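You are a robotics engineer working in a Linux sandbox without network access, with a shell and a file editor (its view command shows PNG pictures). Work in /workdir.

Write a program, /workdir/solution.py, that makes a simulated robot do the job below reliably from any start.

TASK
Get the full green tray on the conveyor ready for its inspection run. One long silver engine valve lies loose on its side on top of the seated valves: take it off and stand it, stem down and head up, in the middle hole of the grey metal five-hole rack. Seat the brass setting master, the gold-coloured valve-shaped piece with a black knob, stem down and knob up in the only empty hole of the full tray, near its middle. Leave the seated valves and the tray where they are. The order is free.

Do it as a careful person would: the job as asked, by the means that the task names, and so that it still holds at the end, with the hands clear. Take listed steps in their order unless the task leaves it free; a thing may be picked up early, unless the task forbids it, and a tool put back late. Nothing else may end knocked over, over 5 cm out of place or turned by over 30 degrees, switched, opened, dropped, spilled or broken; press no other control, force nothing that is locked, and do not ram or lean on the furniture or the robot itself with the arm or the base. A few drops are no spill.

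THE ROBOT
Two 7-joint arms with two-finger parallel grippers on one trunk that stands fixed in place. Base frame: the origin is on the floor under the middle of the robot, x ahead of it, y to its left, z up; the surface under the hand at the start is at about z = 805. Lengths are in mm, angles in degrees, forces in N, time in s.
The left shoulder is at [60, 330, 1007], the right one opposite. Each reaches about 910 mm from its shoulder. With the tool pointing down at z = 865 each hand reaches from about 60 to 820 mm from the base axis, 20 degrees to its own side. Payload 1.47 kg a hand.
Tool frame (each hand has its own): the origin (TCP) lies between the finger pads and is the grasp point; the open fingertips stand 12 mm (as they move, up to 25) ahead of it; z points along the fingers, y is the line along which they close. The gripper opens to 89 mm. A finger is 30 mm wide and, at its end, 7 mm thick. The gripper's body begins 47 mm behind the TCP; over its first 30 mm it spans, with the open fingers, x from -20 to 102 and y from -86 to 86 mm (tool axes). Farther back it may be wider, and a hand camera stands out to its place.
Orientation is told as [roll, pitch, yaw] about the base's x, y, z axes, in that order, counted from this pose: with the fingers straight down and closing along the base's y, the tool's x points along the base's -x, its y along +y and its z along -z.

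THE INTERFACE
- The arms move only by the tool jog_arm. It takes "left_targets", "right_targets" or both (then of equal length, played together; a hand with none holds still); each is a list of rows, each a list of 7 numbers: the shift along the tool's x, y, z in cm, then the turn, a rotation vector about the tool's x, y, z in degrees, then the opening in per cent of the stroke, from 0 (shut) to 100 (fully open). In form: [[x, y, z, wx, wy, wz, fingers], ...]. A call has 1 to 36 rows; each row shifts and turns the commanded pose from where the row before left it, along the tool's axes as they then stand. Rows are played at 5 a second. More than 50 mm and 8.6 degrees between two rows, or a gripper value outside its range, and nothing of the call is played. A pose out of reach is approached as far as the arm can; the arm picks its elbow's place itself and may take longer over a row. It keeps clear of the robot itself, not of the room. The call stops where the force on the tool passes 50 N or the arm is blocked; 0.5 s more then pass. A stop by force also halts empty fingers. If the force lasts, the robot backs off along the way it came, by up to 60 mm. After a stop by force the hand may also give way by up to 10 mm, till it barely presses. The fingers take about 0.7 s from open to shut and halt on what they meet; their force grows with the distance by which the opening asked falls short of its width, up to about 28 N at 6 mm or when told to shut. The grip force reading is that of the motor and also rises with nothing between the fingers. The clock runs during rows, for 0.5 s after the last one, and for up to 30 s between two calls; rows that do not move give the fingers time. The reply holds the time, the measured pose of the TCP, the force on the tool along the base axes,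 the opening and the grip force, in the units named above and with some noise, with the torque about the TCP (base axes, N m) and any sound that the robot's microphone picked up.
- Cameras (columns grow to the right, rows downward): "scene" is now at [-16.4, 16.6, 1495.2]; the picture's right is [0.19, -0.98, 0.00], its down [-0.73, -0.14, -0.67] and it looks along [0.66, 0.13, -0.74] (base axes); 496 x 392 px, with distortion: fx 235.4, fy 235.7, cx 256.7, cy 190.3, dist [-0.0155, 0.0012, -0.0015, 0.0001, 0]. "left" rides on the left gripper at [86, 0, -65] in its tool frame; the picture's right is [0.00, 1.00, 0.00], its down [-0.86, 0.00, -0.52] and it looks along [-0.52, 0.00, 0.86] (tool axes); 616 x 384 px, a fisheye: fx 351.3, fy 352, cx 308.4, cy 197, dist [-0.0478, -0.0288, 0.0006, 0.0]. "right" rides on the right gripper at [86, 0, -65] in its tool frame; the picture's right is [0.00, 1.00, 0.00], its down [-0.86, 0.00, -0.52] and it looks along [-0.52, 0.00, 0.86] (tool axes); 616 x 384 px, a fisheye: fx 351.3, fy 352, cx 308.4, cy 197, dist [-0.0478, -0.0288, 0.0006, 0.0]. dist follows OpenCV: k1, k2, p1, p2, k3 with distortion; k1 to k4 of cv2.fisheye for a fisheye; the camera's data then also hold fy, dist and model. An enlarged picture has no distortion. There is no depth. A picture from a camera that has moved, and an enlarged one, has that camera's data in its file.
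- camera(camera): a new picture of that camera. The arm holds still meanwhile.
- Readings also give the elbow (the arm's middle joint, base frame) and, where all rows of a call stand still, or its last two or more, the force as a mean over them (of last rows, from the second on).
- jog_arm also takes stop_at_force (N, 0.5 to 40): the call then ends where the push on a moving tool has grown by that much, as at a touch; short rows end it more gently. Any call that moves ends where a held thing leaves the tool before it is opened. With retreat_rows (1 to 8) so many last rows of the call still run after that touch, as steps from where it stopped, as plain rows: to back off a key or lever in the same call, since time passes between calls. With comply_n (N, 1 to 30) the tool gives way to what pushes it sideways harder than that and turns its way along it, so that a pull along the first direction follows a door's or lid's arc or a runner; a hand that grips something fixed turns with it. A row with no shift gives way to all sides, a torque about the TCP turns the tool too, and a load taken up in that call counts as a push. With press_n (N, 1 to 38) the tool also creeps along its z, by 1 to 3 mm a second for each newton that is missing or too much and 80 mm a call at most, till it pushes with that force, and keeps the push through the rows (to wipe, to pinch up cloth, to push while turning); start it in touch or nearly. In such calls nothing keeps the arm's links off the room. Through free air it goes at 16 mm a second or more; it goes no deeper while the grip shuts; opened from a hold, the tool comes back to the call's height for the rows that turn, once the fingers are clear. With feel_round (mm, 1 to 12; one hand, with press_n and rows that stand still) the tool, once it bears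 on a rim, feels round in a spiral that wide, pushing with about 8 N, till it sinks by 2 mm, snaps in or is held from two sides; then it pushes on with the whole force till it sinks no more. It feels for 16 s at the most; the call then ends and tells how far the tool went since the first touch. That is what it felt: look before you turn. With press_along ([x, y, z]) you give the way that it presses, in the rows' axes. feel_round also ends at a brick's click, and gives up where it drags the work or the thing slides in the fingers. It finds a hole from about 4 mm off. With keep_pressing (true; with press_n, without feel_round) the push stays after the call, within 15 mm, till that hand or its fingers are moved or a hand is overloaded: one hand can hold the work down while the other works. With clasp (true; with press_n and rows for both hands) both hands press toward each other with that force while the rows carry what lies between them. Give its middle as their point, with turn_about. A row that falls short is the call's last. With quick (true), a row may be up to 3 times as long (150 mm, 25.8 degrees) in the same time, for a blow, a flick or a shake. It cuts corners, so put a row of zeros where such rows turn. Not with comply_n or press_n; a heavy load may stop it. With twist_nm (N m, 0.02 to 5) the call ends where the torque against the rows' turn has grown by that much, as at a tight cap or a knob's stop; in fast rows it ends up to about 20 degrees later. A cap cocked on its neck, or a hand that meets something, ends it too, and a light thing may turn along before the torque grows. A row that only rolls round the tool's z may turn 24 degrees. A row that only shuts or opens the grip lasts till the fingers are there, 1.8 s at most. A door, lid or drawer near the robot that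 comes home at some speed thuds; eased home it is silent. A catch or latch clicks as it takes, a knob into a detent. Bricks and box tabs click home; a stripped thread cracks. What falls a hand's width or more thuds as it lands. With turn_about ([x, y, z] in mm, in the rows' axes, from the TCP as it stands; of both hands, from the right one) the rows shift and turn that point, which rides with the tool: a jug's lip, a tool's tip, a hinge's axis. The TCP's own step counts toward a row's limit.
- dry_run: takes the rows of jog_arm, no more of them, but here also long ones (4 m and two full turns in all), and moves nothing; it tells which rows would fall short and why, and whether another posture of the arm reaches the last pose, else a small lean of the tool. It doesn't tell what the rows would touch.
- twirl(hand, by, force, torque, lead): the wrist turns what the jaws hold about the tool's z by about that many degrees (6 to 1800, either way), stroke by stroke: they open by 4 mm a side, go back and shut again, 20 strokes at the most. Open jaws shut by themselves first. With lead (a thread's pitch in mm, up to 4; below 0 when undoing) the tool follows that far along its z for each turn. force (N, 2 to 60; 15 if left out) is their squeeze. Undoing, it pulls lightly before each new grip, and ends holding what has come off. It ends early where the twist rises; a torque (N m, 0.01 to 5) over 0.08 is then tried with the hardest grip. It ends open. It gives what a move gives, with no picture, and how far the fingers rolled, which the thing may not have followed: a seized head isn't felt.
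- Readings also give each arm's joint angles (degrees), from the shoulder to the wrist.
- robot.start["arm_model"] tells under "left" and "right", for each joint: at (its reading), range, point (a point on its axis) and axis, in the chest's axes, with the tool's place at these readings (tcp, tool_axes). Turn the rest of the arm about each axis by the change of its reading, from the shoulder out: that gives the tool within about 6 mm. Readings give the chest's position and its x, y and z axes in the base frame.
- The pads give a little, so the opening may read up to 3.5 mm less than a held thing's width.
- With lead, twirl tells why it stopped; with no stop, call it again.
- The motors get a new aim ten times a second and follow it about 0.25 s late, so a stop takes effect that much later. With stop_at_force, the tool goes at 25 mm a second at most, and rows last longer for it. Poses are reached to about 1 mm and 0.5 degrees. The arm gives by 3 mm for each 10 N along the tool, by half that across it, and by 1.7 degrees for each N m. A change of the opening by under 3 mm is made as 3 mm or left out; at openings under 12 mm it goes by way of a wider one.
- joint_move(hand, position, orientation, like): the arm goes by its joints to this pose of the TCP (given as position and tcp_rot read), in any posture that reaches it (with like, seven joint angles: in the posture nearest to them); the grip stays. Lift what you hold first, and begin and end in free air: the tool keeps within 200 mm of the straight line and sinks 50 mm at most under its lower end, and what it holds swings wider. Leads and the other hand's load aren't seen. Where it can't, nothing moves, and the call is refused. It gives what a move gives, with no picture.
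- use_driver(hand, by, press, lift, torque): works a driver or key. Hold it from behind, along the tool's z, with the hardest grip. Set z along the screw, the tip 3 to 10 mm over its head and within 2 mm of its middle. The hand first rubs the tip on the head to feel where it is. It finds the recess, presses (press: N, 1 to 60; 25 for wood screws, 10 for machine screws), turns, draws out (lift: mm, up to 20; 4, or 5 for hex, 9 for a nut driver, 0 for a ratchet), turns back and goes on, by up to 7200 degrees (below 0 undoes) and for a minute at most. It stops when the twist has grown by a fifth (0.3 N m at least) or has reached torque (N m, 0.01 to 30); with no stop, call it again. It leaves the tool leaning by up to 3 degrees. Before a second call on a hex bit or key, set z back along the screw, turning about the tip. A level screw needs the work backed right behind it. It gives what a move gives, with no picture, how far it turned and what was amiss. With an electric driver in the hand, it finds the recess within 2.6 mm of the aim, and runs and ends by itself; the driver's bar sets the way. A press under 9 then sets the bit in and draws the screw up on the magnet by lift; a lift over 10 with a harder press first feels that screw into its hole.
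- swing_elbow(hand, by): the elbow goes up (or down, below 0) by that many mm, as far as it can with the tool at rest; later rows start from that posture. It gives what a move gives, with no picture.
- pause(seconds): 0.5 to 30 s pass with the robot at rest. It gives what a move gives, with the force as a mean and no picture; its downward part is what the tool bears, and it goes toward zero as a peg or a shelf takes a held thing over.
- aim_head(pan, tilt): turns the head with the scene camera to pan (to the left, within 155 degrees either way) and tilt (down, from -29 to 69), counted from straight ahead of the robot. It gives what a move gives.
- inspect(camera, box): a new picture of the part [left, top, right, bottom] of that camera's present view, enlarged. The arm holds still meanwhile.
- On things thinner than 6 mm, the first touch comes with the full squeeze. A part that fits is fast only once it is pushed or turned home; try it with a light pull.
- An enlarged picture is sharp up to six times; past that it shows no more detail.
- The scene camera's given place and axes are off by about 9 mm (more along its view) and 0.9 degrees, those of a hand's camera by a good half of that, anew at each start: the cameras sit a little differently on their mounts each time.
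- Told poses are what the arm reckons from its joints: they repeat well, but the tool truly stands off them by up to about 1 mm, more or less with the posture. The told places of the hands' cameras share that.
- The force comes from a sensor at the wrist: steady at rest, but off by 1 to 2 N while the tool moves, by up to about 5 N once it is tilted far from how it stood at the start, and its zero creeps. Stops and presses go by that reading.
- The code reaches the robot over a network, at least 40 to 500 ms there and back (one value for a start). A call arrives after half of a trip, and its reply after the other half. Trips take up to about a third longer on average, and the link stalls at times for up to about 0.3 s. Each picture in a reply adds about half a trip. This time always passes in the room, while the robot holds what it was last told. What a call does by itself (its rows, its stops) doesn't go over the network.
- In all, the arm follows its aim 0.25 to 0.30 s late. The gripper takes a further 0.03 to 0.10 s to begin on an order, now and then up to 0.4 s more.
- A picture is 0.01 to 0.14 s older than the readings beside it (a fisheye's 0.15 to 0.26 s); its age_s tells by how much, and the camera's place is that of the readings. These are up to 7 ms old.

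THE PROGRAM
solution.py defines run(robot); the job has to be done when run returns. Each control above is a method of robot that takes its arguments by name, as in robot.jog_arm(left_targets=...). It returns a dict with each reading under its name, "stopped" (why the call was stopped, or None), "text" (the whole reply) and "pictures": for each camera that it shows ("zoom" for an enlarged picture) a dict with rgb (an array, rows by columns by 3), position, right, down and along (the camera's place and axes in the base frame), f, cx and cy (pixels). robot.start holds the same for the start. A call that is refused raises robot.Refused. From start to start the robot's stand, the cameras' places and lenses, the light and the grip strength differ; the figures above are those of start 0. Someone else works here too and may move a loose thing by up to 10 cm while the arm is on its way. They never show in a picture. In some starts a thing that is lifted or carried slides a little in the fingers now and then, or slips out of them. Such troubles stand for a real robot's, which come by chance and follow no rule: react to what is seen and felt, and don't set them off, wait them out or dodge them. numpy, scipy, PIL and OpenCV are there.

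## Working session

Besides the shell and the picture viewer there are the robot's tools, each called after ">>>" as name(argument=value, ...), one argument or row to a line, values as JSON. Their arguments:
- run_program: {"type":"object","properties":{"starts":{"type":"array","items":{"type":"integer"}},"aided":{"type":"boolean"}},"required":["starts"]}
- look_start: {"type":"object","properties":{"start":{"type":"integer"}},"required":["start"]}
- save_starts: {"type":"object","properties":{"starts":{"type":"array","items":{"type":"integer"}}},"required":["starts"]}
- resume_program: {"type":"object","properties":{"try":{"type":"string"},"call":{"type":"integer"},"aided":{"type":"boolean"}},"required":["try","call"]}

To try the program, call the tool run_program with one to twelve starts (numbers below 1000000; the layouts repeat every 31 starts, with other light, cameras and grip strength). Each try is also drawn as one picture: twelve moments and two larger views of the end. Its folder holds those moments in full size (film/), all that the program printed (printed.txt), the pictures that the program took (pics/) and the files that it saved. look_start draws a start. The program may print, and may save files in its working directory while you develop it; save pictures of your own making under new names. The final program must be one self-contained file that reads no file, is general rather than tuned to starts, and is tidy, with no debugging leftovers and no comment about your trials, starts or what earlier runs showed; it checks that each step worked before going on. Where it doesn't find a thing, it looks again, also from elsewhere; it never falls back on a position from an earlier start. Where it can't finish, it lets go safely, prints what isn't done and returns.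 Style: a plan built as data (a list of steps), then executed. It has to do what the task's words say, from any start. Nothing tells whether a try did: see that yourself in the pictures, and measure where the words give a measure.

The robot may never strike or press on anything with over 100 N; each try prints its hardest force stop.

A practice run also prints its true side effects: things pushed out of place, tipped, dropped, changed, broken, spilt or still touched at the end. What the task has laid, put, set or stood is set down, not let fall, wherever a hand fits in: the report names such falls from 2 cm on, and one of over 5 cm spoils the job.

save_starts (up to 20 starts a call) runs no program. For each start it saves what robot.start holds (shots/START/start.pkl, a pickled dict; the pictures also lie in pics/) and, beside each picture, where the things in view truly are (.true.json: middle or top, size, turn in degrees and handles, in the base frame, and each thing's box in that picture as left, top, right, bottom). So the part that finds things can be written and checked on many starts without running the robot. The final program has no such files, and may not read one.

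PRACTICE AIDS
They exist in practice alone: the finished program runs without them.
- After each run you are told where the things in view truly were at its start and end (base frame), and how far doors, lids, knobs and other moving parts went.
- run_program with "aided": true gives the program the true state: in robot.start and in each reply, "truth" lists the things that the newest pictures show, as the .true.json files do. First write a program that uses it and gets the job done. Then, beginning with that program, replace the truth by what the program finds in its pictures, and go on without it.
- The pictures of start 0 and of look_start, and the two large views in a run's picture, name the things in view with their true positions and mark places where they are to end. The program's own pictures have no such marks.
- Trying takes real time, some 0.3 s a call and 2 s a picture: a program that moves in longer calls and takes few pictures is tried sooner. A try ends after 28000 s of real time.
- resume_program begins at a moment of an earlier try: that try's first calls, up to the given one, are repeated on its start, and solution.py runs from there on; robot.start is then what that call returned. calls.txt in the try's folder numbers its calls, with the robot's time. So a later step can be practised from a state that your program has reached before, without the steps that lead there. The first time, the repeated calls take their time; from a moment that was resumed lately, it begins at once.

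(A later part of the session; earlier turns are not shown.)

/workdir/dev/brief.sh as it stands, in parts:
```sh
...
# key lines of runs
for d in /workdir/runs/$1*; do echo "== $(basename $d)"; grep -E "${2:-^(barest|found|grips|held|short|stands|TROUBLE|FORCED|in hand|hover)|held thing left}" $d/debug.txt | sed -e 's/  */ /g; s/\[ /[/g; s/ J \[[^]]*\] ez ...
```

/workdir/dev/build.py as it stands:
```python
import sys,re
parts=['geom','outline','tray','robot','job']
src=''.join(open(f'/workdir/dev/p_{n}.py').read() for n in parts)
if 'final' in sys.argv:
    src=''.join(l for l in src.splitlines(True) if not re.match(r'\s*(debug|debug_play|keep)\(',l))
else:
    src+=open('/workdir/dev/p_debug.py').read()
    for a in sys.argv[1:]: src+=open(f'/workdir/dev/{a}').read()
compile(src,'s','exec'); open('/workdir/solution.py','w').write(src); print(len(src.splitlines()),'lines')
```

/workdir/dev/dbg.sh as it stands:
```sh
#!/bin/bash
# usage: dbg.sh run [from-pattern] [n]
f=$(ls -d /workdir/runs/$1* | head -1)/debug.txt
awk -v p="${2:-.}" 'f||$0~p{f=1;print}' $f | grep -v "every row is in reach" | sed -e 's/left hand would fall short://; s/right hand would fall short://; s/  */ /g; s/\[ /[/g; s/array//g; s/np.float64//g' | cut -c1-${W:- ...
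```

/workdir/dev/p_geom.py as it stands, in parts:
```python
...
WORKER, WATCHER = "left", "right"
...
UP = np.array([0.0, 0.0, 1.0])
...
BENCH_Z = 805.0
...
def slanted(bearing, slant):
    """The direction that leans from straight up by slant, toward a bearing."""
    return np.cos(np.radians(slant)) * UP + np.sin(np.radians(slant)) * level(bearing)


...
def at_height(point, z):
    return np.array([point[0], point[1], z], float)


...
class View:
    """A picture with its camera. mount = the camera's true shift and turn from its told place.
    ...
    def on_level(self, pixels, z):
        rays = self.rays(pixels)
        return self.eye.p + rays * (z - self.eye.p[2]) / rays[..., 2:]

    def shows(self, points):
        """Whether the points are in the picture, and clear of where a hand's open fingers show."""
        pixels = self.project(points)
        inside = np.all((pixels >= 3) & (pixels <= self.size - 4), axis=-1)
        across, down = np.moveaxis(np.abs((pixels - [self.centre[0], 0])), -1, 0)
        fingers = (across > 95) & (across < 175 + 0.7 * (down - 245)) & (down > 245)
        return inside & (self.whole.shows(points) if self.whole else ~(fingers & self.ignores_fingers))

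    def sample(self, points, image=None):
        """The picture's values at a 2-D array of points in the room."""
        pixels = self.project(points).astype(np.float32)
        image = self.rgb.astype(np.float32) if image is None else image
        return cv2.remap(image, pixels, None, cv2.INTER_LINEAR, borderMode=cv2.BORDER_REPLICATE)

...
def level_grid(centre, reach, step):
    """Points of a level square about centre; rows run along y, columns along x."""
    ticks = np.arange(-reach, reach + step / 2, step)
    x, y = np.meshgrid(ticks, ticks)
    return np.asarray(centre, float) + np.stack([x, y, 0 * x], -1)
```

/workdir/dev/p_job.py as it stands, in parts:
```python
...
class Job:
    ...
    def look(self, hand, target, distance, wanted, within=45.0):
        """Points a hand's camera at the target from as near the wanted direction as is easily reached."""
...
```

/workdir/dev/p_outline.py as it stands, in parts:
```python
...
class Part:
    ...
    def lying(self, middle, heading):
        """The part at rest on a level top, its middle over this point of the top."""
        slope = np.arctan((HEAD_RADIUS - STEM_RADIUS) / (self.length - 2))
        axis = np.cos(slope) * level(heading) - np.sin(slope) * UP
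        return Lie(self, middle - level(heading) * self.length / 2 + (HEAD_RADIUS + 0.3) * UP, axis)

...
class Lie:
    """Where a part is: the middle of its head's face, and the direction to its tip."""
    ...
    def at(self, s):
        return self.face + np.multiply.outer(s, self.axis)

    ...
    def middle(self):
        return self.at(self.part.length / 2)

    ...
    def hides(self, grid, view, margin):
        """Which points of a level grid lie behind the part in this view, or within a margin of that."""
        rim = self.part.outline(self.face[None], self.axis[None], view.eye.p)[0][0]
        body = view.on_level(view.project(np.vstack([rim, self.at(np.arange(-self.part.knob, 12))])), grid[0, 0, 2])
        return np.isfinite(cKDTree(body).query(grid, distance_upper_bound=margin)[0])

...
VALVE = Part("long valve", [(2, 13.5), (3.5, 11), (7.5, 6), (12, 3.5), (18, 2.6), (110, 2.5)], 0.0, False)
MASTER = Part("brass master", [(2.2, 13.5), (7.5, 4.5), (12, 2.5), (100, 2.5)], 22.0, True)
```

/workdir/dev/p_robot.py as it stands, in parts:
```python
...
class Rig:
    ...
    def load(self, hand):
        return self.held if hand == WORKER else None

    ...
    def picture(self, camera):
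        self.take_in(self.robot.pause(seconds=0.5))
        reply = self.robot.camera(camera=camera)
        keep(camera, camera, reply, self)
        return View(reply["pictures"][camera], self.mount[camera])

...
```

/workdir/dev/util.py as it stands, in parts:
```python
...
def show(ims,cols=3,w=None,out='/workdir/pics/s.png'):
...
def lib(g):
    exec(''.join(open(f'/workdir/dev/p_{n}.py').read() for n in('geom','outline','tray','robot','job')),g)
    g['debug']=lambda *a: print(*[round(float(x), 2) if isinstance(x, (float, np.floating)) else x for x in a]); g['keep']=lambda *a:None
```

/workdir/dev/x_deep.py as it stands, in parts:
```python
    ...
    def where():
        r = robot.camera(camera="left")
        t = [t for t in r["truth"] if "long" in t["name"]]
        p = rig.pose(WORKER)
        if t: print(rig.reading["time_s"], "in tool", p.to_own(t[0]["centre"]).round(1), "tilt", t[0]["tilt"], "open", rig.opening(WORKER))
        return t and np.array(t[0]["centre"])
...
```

View /workdir/pics/s.png

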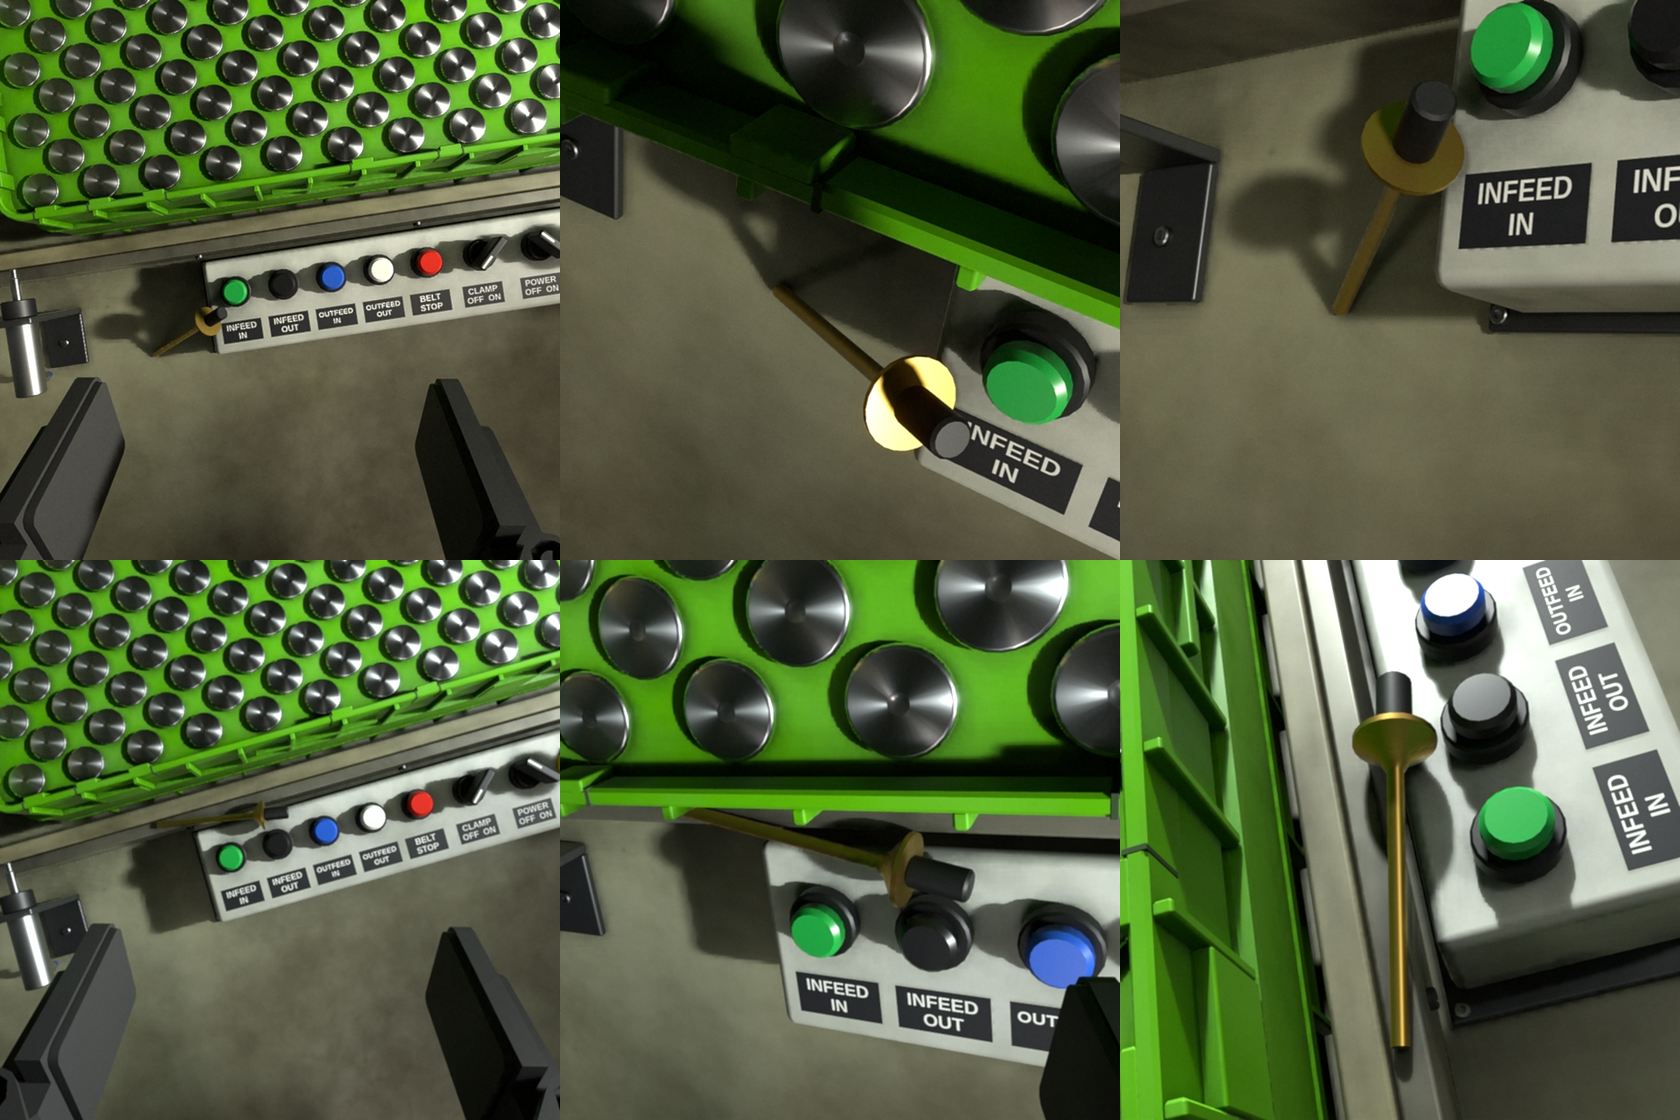

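```bash
cd /workdir/dev; awk '$0~/ 64[0-9]\./ || $0~/ 65[0-5]\./' /workdir/runs/020_start0/calls.txt | cut -c1-110 | head -12; sed -n 1,3p /workdir/runs/020_start0/calls.txt | cut -c1-150; grep -n " 64[4-6]\." /workdir/runs/020_start5/calls.txt | cut -c1-100; W=170 ./dbg.sh 020_start0 "^pic 92" 30 | grep -v -e "^spot" -e "^colour" | sed 's/ ez [0-9]*//' | head -16
cat > x_probe.py <<'EOF'

def run(robot):
    import glob
    job = Job(robot); rig = job.rig
    L = [pickle.load(open(f, "rb")) for f in sorted(glob.glob("/workdir/runs/020_start0/log0[012]*.pkl"))]
    print(len(L))
    rig.mount["left"] = L[20]["mount"]
    class T: low = np.array([679., -24, 929])
    job.tray = T
    for place in ([543, 352, 842], [560, 60, 860], [350, -250, 815]):
        place = np.array(place, float)
        for way in (UP, *[slanted(b, 22) for b in (0, 90, 180, 270)]):
            if job.look(WORKER, place, 330, way, 10):
                rig.picture(WORKER)
            else:
                print("no", place, way)
EOF
python3 build.py x_probe.py
```

```text
321 640.3 s jog_arm
322 640.5 s dry_run
323 644.6 s jog_arm
324 646.5 s jog_arm
325 648.0 s jog_arm
326 649.9 s jog_arm
327 651.8 s jog_arm
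328 652.0 s dry_run
329 654.7 s jog_arm
330 654.8 s dry_run
1 0.1 s dry_run
2 6.6 s jog_arm
3 6.8 s dry_run
315:315 645.6 s jog_arm
316:316 645.9 s dry_run
pic 92 zoom left find [('l', 319, -276, 868, 56, 5), ('b', 543, 352, 842, -98, 54)]
best_fit [577.63 320.43 819.63] [520.96 401.78 806.58] 0.08 free [554.38 324.46 865.82] [522.29 398.52 806.79] 0.68
found brass master [554.38 324.46 865.82] [522.29 398.52 806.79] 0.68
play 1109.6 <genexpr> l [498.5 358.9 1066.2] off [-1. 0.6 0. ] J [40 -38 -36 139 -37 46 27] F [-0.2, -0.5, 0.7] open 88.8 
pic 93 left left take [('l', 319, -276, 868, 56, 5), ('b', 543, 352, 842, -98, 54)]
grips [(15.1, 6.7, (-11.0, 25, 1, 0))]
grips [(11.7, 4.9, (-11.0, 0, 1, -12)), (11.9, 5.0, (-11.0, 0, 1, 12)), (12.0, 6.0, (-11.0, 0, 1, 0)), (12.3, 4.7, (-11.0, 15, 1, 12))]
play 1117.0 hover l [546.4 298.4 955.5] off [-0.7 -0.2 -0.3] J [76 -8 -68 125 -18 50 -49] F [0.1, 0.1, 0.5] open 88.8 
pic 94 zoom left pick [('l', 319, -276, 868, 56, 5), ('b', 543, 352, 842, -98, 54)]
hover (-11.0, 0, 1, -12) [553.92 324.05 865.58] [521.46 397.95 806.54] 0.63
play 1121.7 close_on l [545.9 297.3 955.6] off [0. 0. 0.] J [76 -8 -68 125 -18 49 -49] F [-0.1, -0.2, 0.5] open 21.6 
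play 1125.0 close_on l [557.7 303.1 895.5] off [0.1 0. 0.1] J [73 10 -69 128 6 37 -66] F [-0.1, -0.2, 0.6] open 21.6 
play 1127.1 close_on l [559.4 303.8 886.7] off [-0.2 -0.5 1.1] J [70 12 -66 128 9 36 -68] F [-0.5, -0.3, 2.8] open 21.2 ['heard: click'] 
play 1128.6 close_on l [559.2 303.3 887.8] off [0.5 0.5 -0.1] J [70 12 -66 128 10 37 -68] F [1.0, 0.6, 3.0] open 12.0 
held [-20.94 1.61 22.18] [-0.81 0.12 0.58]
play 1129.9 close_on l [556.8 302.5 917.4] off [-0. -0.3 -1.3] J [75 6 -71 127 1 41 -62] F [-0.1, -0.7, 0.3] open 12.0 
1485 lines
```

>>> resume_program(
  try="020_start0",
  call=329,
  aided=true,
)

```text
start 0: the program ran to its end; ended at 719 s after 60 calls; force stops 0; side effects: none; picture: runs/021_start0/film.png
truly, at the start (base frame, mm): long engine valve middle [770.0, 45.0, 938.0], turned 180.0 degrees; third rack hole top [315.0, -275.0, 813.0], turned 0.0 degrees; brass setting master middle [360.0, 220.0, 814.0], turned 0.0 degrees; gauge power button middle [455.0, -177.0, 857.0], slid to -0.0 (shut 0.0, open 4.0); gauge set button middle [455.0, -223.0, 857.0], slid to -0.0 (shut 0.0, open 4.0); leak tester flap middle [573.0, -360.0, 1016.0], turned to 100.0 degrees (shut 0.0, open 100.0); valve sample rack middle [315.0, -275.0, 826.0], turned 0.0 degrees; conveyor emergency stop middle [572.0, -50.0, 893.0], slid to 0.0 (shut 0.0, open 8.0); leak test button middle [445.0, -390.0, 851.0], slid to -0.0 (shut 0.0, open 4.0); power switch middle [578.0, 10.0, 872.0], turned to 90.0 degrees (shut 0.0, open 90.0); outfeed out button middle [578.0, 160.0, 865.0], slid to -0.0 (shut 0.0, open 4.0); outfeed in button middle [578.0, 205.0, 865.0], slid to -0.0 (shut 0.0, open 4.0); belt stop button middle [578.0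, 115.0, 865.0], slid to -0.0 (shut 0.0, open 4.0); tray clamp switch middle [578.0, 65.0, 872.0], turned to 0.0 degrees (shut 0.0, open 90.0); infeed out button middle [578.0, 250.0, 865.0], slid to -0.0 (shut 0.0, open 4.0); infeed in button middle [578.0, 295.0, 865.0], slid to -0.0 (shut 0.0, open 4.0)
truly, at the end (base frame, mm): long engine valve middle [319.0, -276.0, 868.0], turned 56.0 degrees; third rack hole top [315.0, -275.0, 813.0], turned 0.0 degrees; brass setting master middle [543.0, 352.0, 842.0], turned -98.0 degrees; valve sample rack middle [315.0, -275.0, 826.0], turned 0.0 degrees; leak tester flap middle [573.0, -360.0, 1016.0], turned to 100.0 degrees (shut 0.0, open 100.0); gauge set button middle [455.0, -223.0, 857.0], slid to -0.0 (shut 0.0, open 4.0); leak test button middle [445.0, -390.0, 851.0], slid to -0.0 (shut 0.0, open 4.0); gauge power button middle [455.0, -177.0, 857.0], slid to -0.0 (shut 0.0, open 4.0); reject bin middle [330.0, -550.0, 835.0], turned 2.0 degrees; magnetic lifter middle [413.0, -454.0, 814.0], turned 80.0 degrees; rework bin middle [330.0, -670.0, 835.0], turned -3.0 degrees; conveyor emergency stop middle [572.0, -50.0, 893.0], slid to 0.0 (shut 0.0, open 8.0); air lever middle [550.0, -540.0, 871.0], turned to 90.0 degrees (shut 0.0, open 90.0)
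truly, parts that move: gauge power button slides from 0 (shut) to 4 (open) mm: -0 at the start, -0 to -0 on the way, -0 at the end; gauge set button slides from 0 (shut) to 4 (open) mm: -0 at the start, -0 to -0 on the way, -0 at the end; leak tester flap turns from 0 (shut) to 100 (open) degrees: 100 at the start, 100 to 100 on the way, 100 at the end; conveyor emergency stop slides from 0 (shut) to 8 (open) mm: 0 at the start, 0 to 0 on the way, 0 at the end; leak test button slides from 0 (shut) to 4 (open) mm: -0 at the start, -0 to -0 on the way, -0 at the end; power switch turns from 0 (shut) to 90 (open) degrees: 90 at the start, 90 to 90 on the way, 90 at the end; outfeed out button slides from 0 (shut) to 4 (open) mm: -0 at the start, -0 to -0 on the way, -0 at the end; outfeed in button slides from 0 (shut) to 4 (open) mm: -0 at the start, -0 to -0 on the way, -0 at the end
29
```

```bash
cd /workdir/dev; cat > t23.py <<'EOF'
from util import *
lib(globals())
import time, matplotlib
def relief(views, centre, reach=150, step=2.0, P1=0.06, P2=0.5, keepn=2, blur=1.0):
    grid = level_grid(at_height(centre, 0), reach, step)
    levels = np.arange(BENCH_Z, BENCH_Z + 200, 3.0)
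    images = [np.log(cv2.GaussianBlur(view.rgb.astype(np.float32), (0, 0), 0.8) + 15) for view in views]
    cost = []
    for z in levels:
        pts = grid + z * UP
        maps = [view.sample(pts, image) for view, image in zip(views, images)]
        shown = [view.shows(pts) for view in views]
        d = []
        for i in range(len(views)):
            for j in range(i):
                e = maps[i] - maps[j]
                e = np.abs(e - 0.8 * cv2.GaussianBlur(e, (0, 0), 4)).mean(2)
                d.append(np.where(shown[i] & shown[j], cv2.GaussianBlur(np.minimum(e, 0.25), (0, 0), blur), 0.25))
        cost.append(np.sort(d, 0)[:keepn].mean(0))
    cost = np.stack(cost, -1).astype(np.float32) * 10
    total = np.zeros_like(cost)
    for axis, way in product((0, 1), (1, -1)):
        c, t = np.moveaxis(cost, axis, 0)[::way], np.moveaxis(total, axis, 0)[::way]
        run = np.zeros_like(c[0])
        for k in range(len(c)):
            run = c[k] + np.minimum(np.minimum(run, ndimage.minimum_filter1d(run, 3) + P1), P2)
            run -= run.min(1, keepdims=True)
            t[k] += run
    return levels[total.argmin(2)]
if __name__=='__main__':
    L=load('021_start0'); V=[View(e['pic'],e['mount']) for e in L]; print(len(V),[v.eye.p.round() for v in V])
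    ims=[]
    for k,c in enumerate(([543, 352, 842], [560, 60, 860], [350, -250, 815])):
        vs=[v for v,e in zip(V,L) if np.linalg.norm(v.on_level(v.centre,c[2])-c)<30]
        ims.append(vs[0].sample(level_grid(c,150,1.0))*1.4)
        for kw in (dict(keepn=4,P1=.3,P2=1.5),dict(keepn=7,P1=.3,P2=2.5)):
            t=time.time(); h=relief(vs,c,**kw); print(len(vs),time.time()-t)
            ims.append(cv2.applyColorMap(np.clip((h-805)*255/140,0,255).astype(np.uint8),cv2.COLORMAP_TURBO)[...,::-1])
    show([cv2.resize(np.clip(i,0,255).astype(np.uint8),(450,450),interpolation=cv2.INTER_NEAREST) for i in ims],3)
EOF
sed -i 's/import time, matplotlib/import time/' t23.py; python3 t23.py
```

```text
15 [array([ 550.,  346., 1181.]), array([ 678.,  346., 1153.]), array([ 549.,  473., 1160.]), array([ 423.,  358., 1160.]), array([ 551.,  220., 1155.]), array([ 562.,   51., 1200.]), array([ 690.,   50., 1173.]), array([ 562.,  179., 1178.]), array([ 436.,   52., 1176.]), array([ 562.,  -76., 1172.]), array([ 347., -258., 1196.]), array([ 500., -260., 1200.]), array([ 347.,  -99., 1216.]), array([ 186., -259., 1211.]), array([ 317., -355., 1191.])]
5 3.2934250831604004
5 3.2054641246795654
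5 3.2975709438323975
5 3.2451393604278564
5 3.3405933380126953
5 3.4105138778686523
```

View /workdir/pics/s.png

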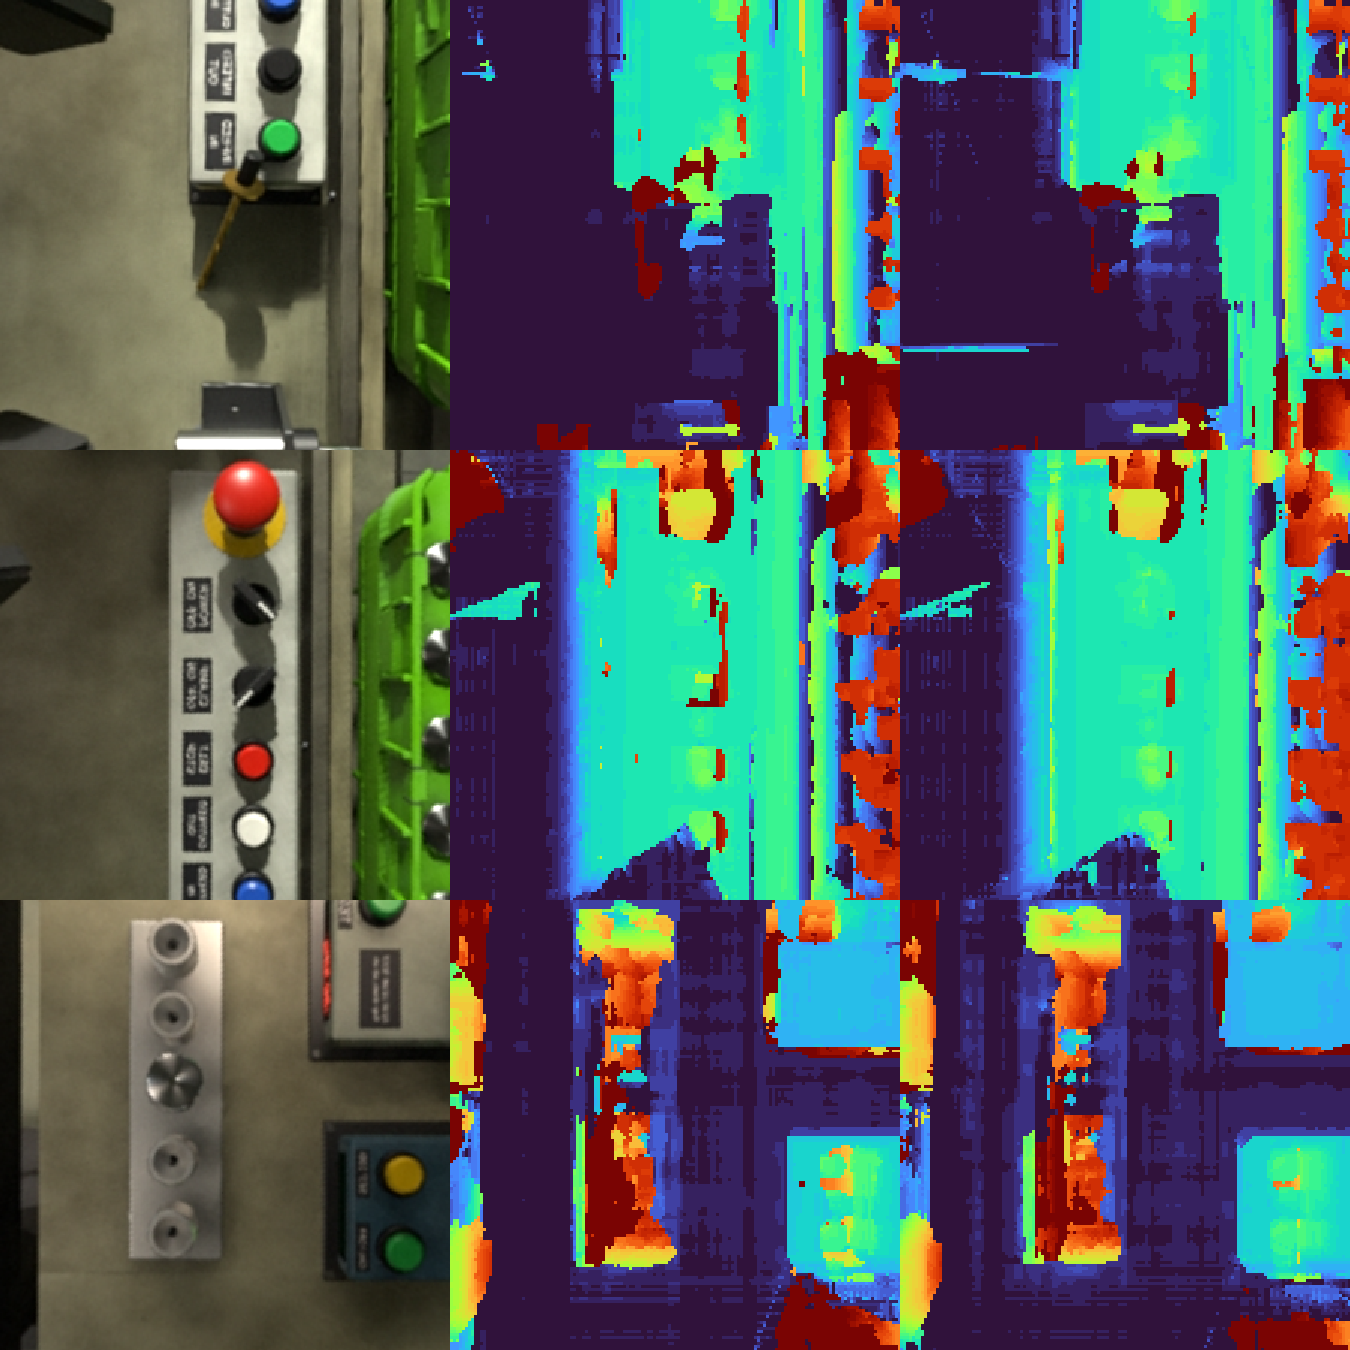

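```bash
cd /workdir/dev; cat > t24.py <<'EOF'
from util import *
lib(globals())
import time
def heights_seen(view, others, centre, P1=0.25, P2=2.0, keepn=2, reach=170):
    """the 3-D points of the reference view"""
    base = level_grid(centre, reach, 1.5)
    levels = np.arange(BENCH_Z - 3, BENCH_Z + 220, 3.0)
    def look(v, pts): return v.sample(pts, IM[id(v)])
    IM = {id(v): np.log(cv2.GaussianBlur(v.rgb.astype(np.float32), (0, 0), 0.7) + 15) for v in (view, *others)}
    own = look(view, base); rays = (base - view.eye.p) / (base - view.eye.p)[..., 2:]
    cost = []
    for z in levels:
        pts = base + rays * (z - centre[2])
        d = []
        for o in others:
            e = look(o, pts) - own
            e = np.abs(e - 0.7 * cv2.blur(e, (11, 11))).mean(2)
            d.append(np.where(o.shows(pts), cv2.blur(np.minimum(e, 0.25), (3, 3)), 0.12))
        cost.append(10 * np.sort(d, 0)[:keepn].mean(0))
    cost = np.stack(cost, -1).astype(np.float32)
    total = np.zeros_like(cost)
    for axis, way in product((0, 1), (1, -1)):
        c, t = np.moveaxis(cost, axis, 0)[::way], np.moveaxis(total, axis, 0)[::way]
        run = np.zeros_like(c[0])
        for k in range(len(c)):
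            run = c[k] + np.minimum(np.minimum(run, ndimage.minimum_filter1d(run, 3) + P1), P2)
            run -= run.min(1, keepdims=True)
            t[k] += run
    z = ndimage.median_filter(levels[total.argmin(2)], 3)
    return (base + rays * (z - centre[2])[..., None])[view.shows(base)]
def field(P, c, reach=150, step=3.0):
    n = int(2 * reach / step) + 1
    ij = np.round((P[:, :2] - c[:2] + reach) / step).astype(int); ok = np.all((ij >= 0) & (ij < n), 1)
    h = np.full((n, n), 0.0); np.maximum.at(h, (ij[ok, 1], ij[ok, 0]), P[ok, 2]); return h
def col(h):
    im=cv2.applyColorMap(np.clip((h-805)*255/140,0,255).astype(np.uint8),cv2.COLORMAP_TURBO)[...,::-1].copy(); im[h==0]=255; return im
if __name__=='__main__':
    L=load('021_start0'); V=[View(e['pic'],e['mount']) for e in L]
    ims=[]
    for k,c in enumerate(np.array(([543, 352, 842], [560, 60, 860], [350, -250, 815]),float)):
        vs=V[5*k:5*k+5]
        ims.append(vs[0].sample(level_grid(c,150,1.0))*1.4)
        t=time.time(); H=[field(heights_seen(v,[o for o in vs if o is not v],c,keepn=3),c) for v in vs]; print(time.time()-t)
        ims.append(col(H[0])); S=np.sort(H,0); ims.append(col(S[-2])); ims.append(col(S[-3]))
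    show([cv2.resize(np.clip(i,0,255).astype(np.uint8),(404,404),interpolation=cv2.INTER_NEAREST) for i in ims],4)
EOF
python3 t24.py
```

```text
30.3384108543396
31.265960693359375
30.965225219726562
```

View /workdir/pics/s.png

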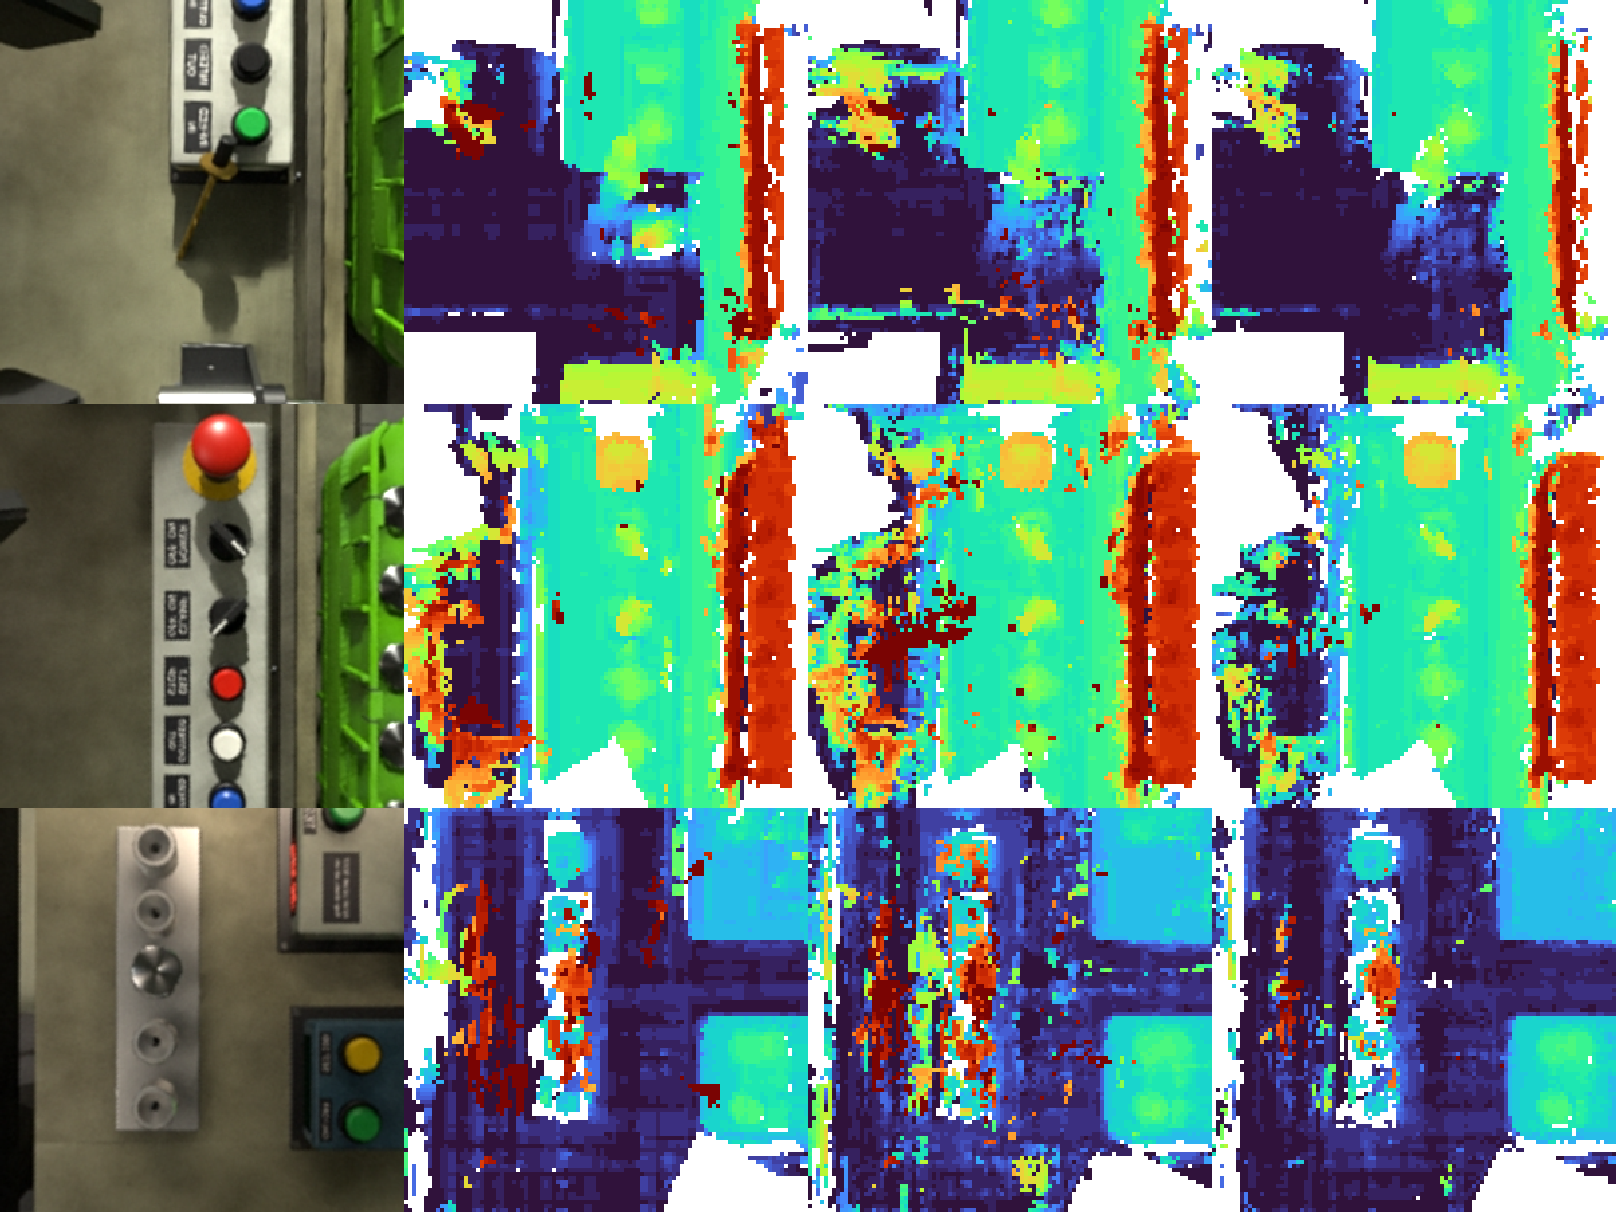

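```bash
cd /workdir/dev; cat > p_relief.py <<'EOF'


# ---------------------------------------------------------------- heights of the things round a part

def smoothest(cost):
    """Per cell, the index along the last axis that keeps both the cost and the steps to its neighbours low."""
    total = np.zeros_like(cost)
    for axis, way in product((0, 1), (1, -1)):
        run = 0 * np.moveaxis(cost, axis, 0)[0]
        for line, sums in zip(*(np.moveaxis(each, axis, 0)[::way] for each in (cost, total))):
            run = line + np.minimum(np.minimum(run, ndimage.minimum_filter1d(run, 3) + 0.025), 0.2)
            run -= run.min(1, keepdims=True)
            sums += run
    return total.argmin(2)


class Relief:
    """The heights of what stands round a lying part, matched from several views and erring on the high side."""

    REACH, CELL = 210.0, 3.0

    def __init__(self, views, lie):
        self.grid = level_grid(at_height(lie.middle, BENCH_Z + 40), self.REACH + 45, self.CELL / 2)
        self.eyes = [view.eye.p - self.grid[0, 0] for view in views]
        self.maps = [np.log(view.sample(self.grid, cv2.GaussianBlur(view.rgb.astype(np.float32), (0, 0), 0.7)) + 15)
                     for view in views]
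        self.masks = [np.float32(view.shows(self.grid) & ~lie.hides(self.grid, view, 5)) for view in views]
        self.corner = lie.middle[:2] - self.REACH
        size = int(2 * self.REACH / self.CELL) + 1
        fields = np.zeros((len(views), size + 2, size + 2))
        for number, field in enumerate(fields):
            points = self.points_seen(number)
            np.maximum.at(field, self.cells(points, size), points[:, 2])
        ranked, count = -np.sort(-fields, 0), (fields > 0).sum(0)
        tops = np.take_along_axis(ranked, count[None] // 2, 0)[0]
        tops = tops[tuple(ndimage.distance_transform_edt(count < 2, return_indices=True)[1])]
        tops = ndimage.median_filter(tops, 3)
        knobs = tops - ndimage.grey_opening(tops, 13) > 7
        self.tops = ndimage.maximum_filter(tops + 8 * knobs, 3)

    def cells(self, points, size):
        column, row = np.clip(np.round((points[:, :2] - self.corner) / self.CELL).astype(int) + 1, 0, size + 1).T
        return row, column

    def points_seen(self, number):
        """The points in the room that one view shows: along each ray, where the other views agree best."""
        eye, own, size = self.eyes[number], self.maps[number], self.grid.shape[:2]
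        rises, costs = np.arange(-43.0, 170, 3), []
        for rise in rises:
            total, weight = 0.0, 0.0
            for other, picture, mask in zip(self.eyes, self.maps, self.masks):
                if other is not eye:
                    near, far = 1 - rise / eye[2], 1 - rise / other[2]
                    shift = (other + (eye * (1 - near) - other) / far)[:2] / (self.CELL / 2)
                    warp = np.column_stack([np.eye(2) * near / far, shift])
                    seen, shown = (cv2.warpAffine(each, warp, size, flags=cv2.INTER_LINEAR | cv2.WARP_INVERSE_MAP)
                                   for each in (picture, mask))
                    change = seen - own
                    change = cv2.transform(np.abs(change - 0.7 * cv2.blur(change, (11, 11))), np.full((1, 3), 1 / 3))
                    total, weight = total + np.minimum(cv2.blur(change, (3, 3)), 0.12) * shown, weight + shown
            costs.append((total + 0.004) / (weight + 0.2) + 3e-5 * rise)
        rise = rises[smoothest(np.stack(costs, -1).astype(np.float32) * self.masks[number][..., None])]
        points = self.grid + (eye + self.grid[0, 0] - self.grid) * (rise / eye[2])[..., None]
        return points[self.masks[number] > 0]

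    def depth(self, points):
        """How far each point lies under the top of what stands there."""
        return self.tops[self.cells(points, len(self.tops) - 2)] - points[:, 2]
EOF
sed -i "s/'tray','robot'/'tray','relief','robot'/" build.py util.py
cat > t25.py <<'EOF'
from util import *
lib(globals())
import time
from t24 import col
L=load('021_start0'); V=[View(e['pic'],e['mount']) for e in L]
ims=[]
lies=[Lie(MASTER,[554.38,324.46,865.82],np.array([522.29,398.52,806.79])-[554.38,324.46,865.82]),VALVE.lying(np.array([470.,60,805]),90),VALVE.lying(np.array([370.,-250,805]),90)]
for k,lie in enumerate(lies):
    vs=V[5*k:5*k+5]; t=time.time(); r=Relief(vs,lie); print(time.time()-t)
    ims+= [vs[0].sample(level_grid(at_height(lie.middle,850),210,1.0))*1.4, col(r.tops)]
show([cv2.resize(np.clip(i,0,255).astype(np.uint8),(500,500),interpolation=cv2.INTER_NEAREST) for i in ims[::2]+ims[1::2]],3)
EOF
python3 t25.py
```

```text
12.049604177474976
11.02797818183899
12.845795631408691
```

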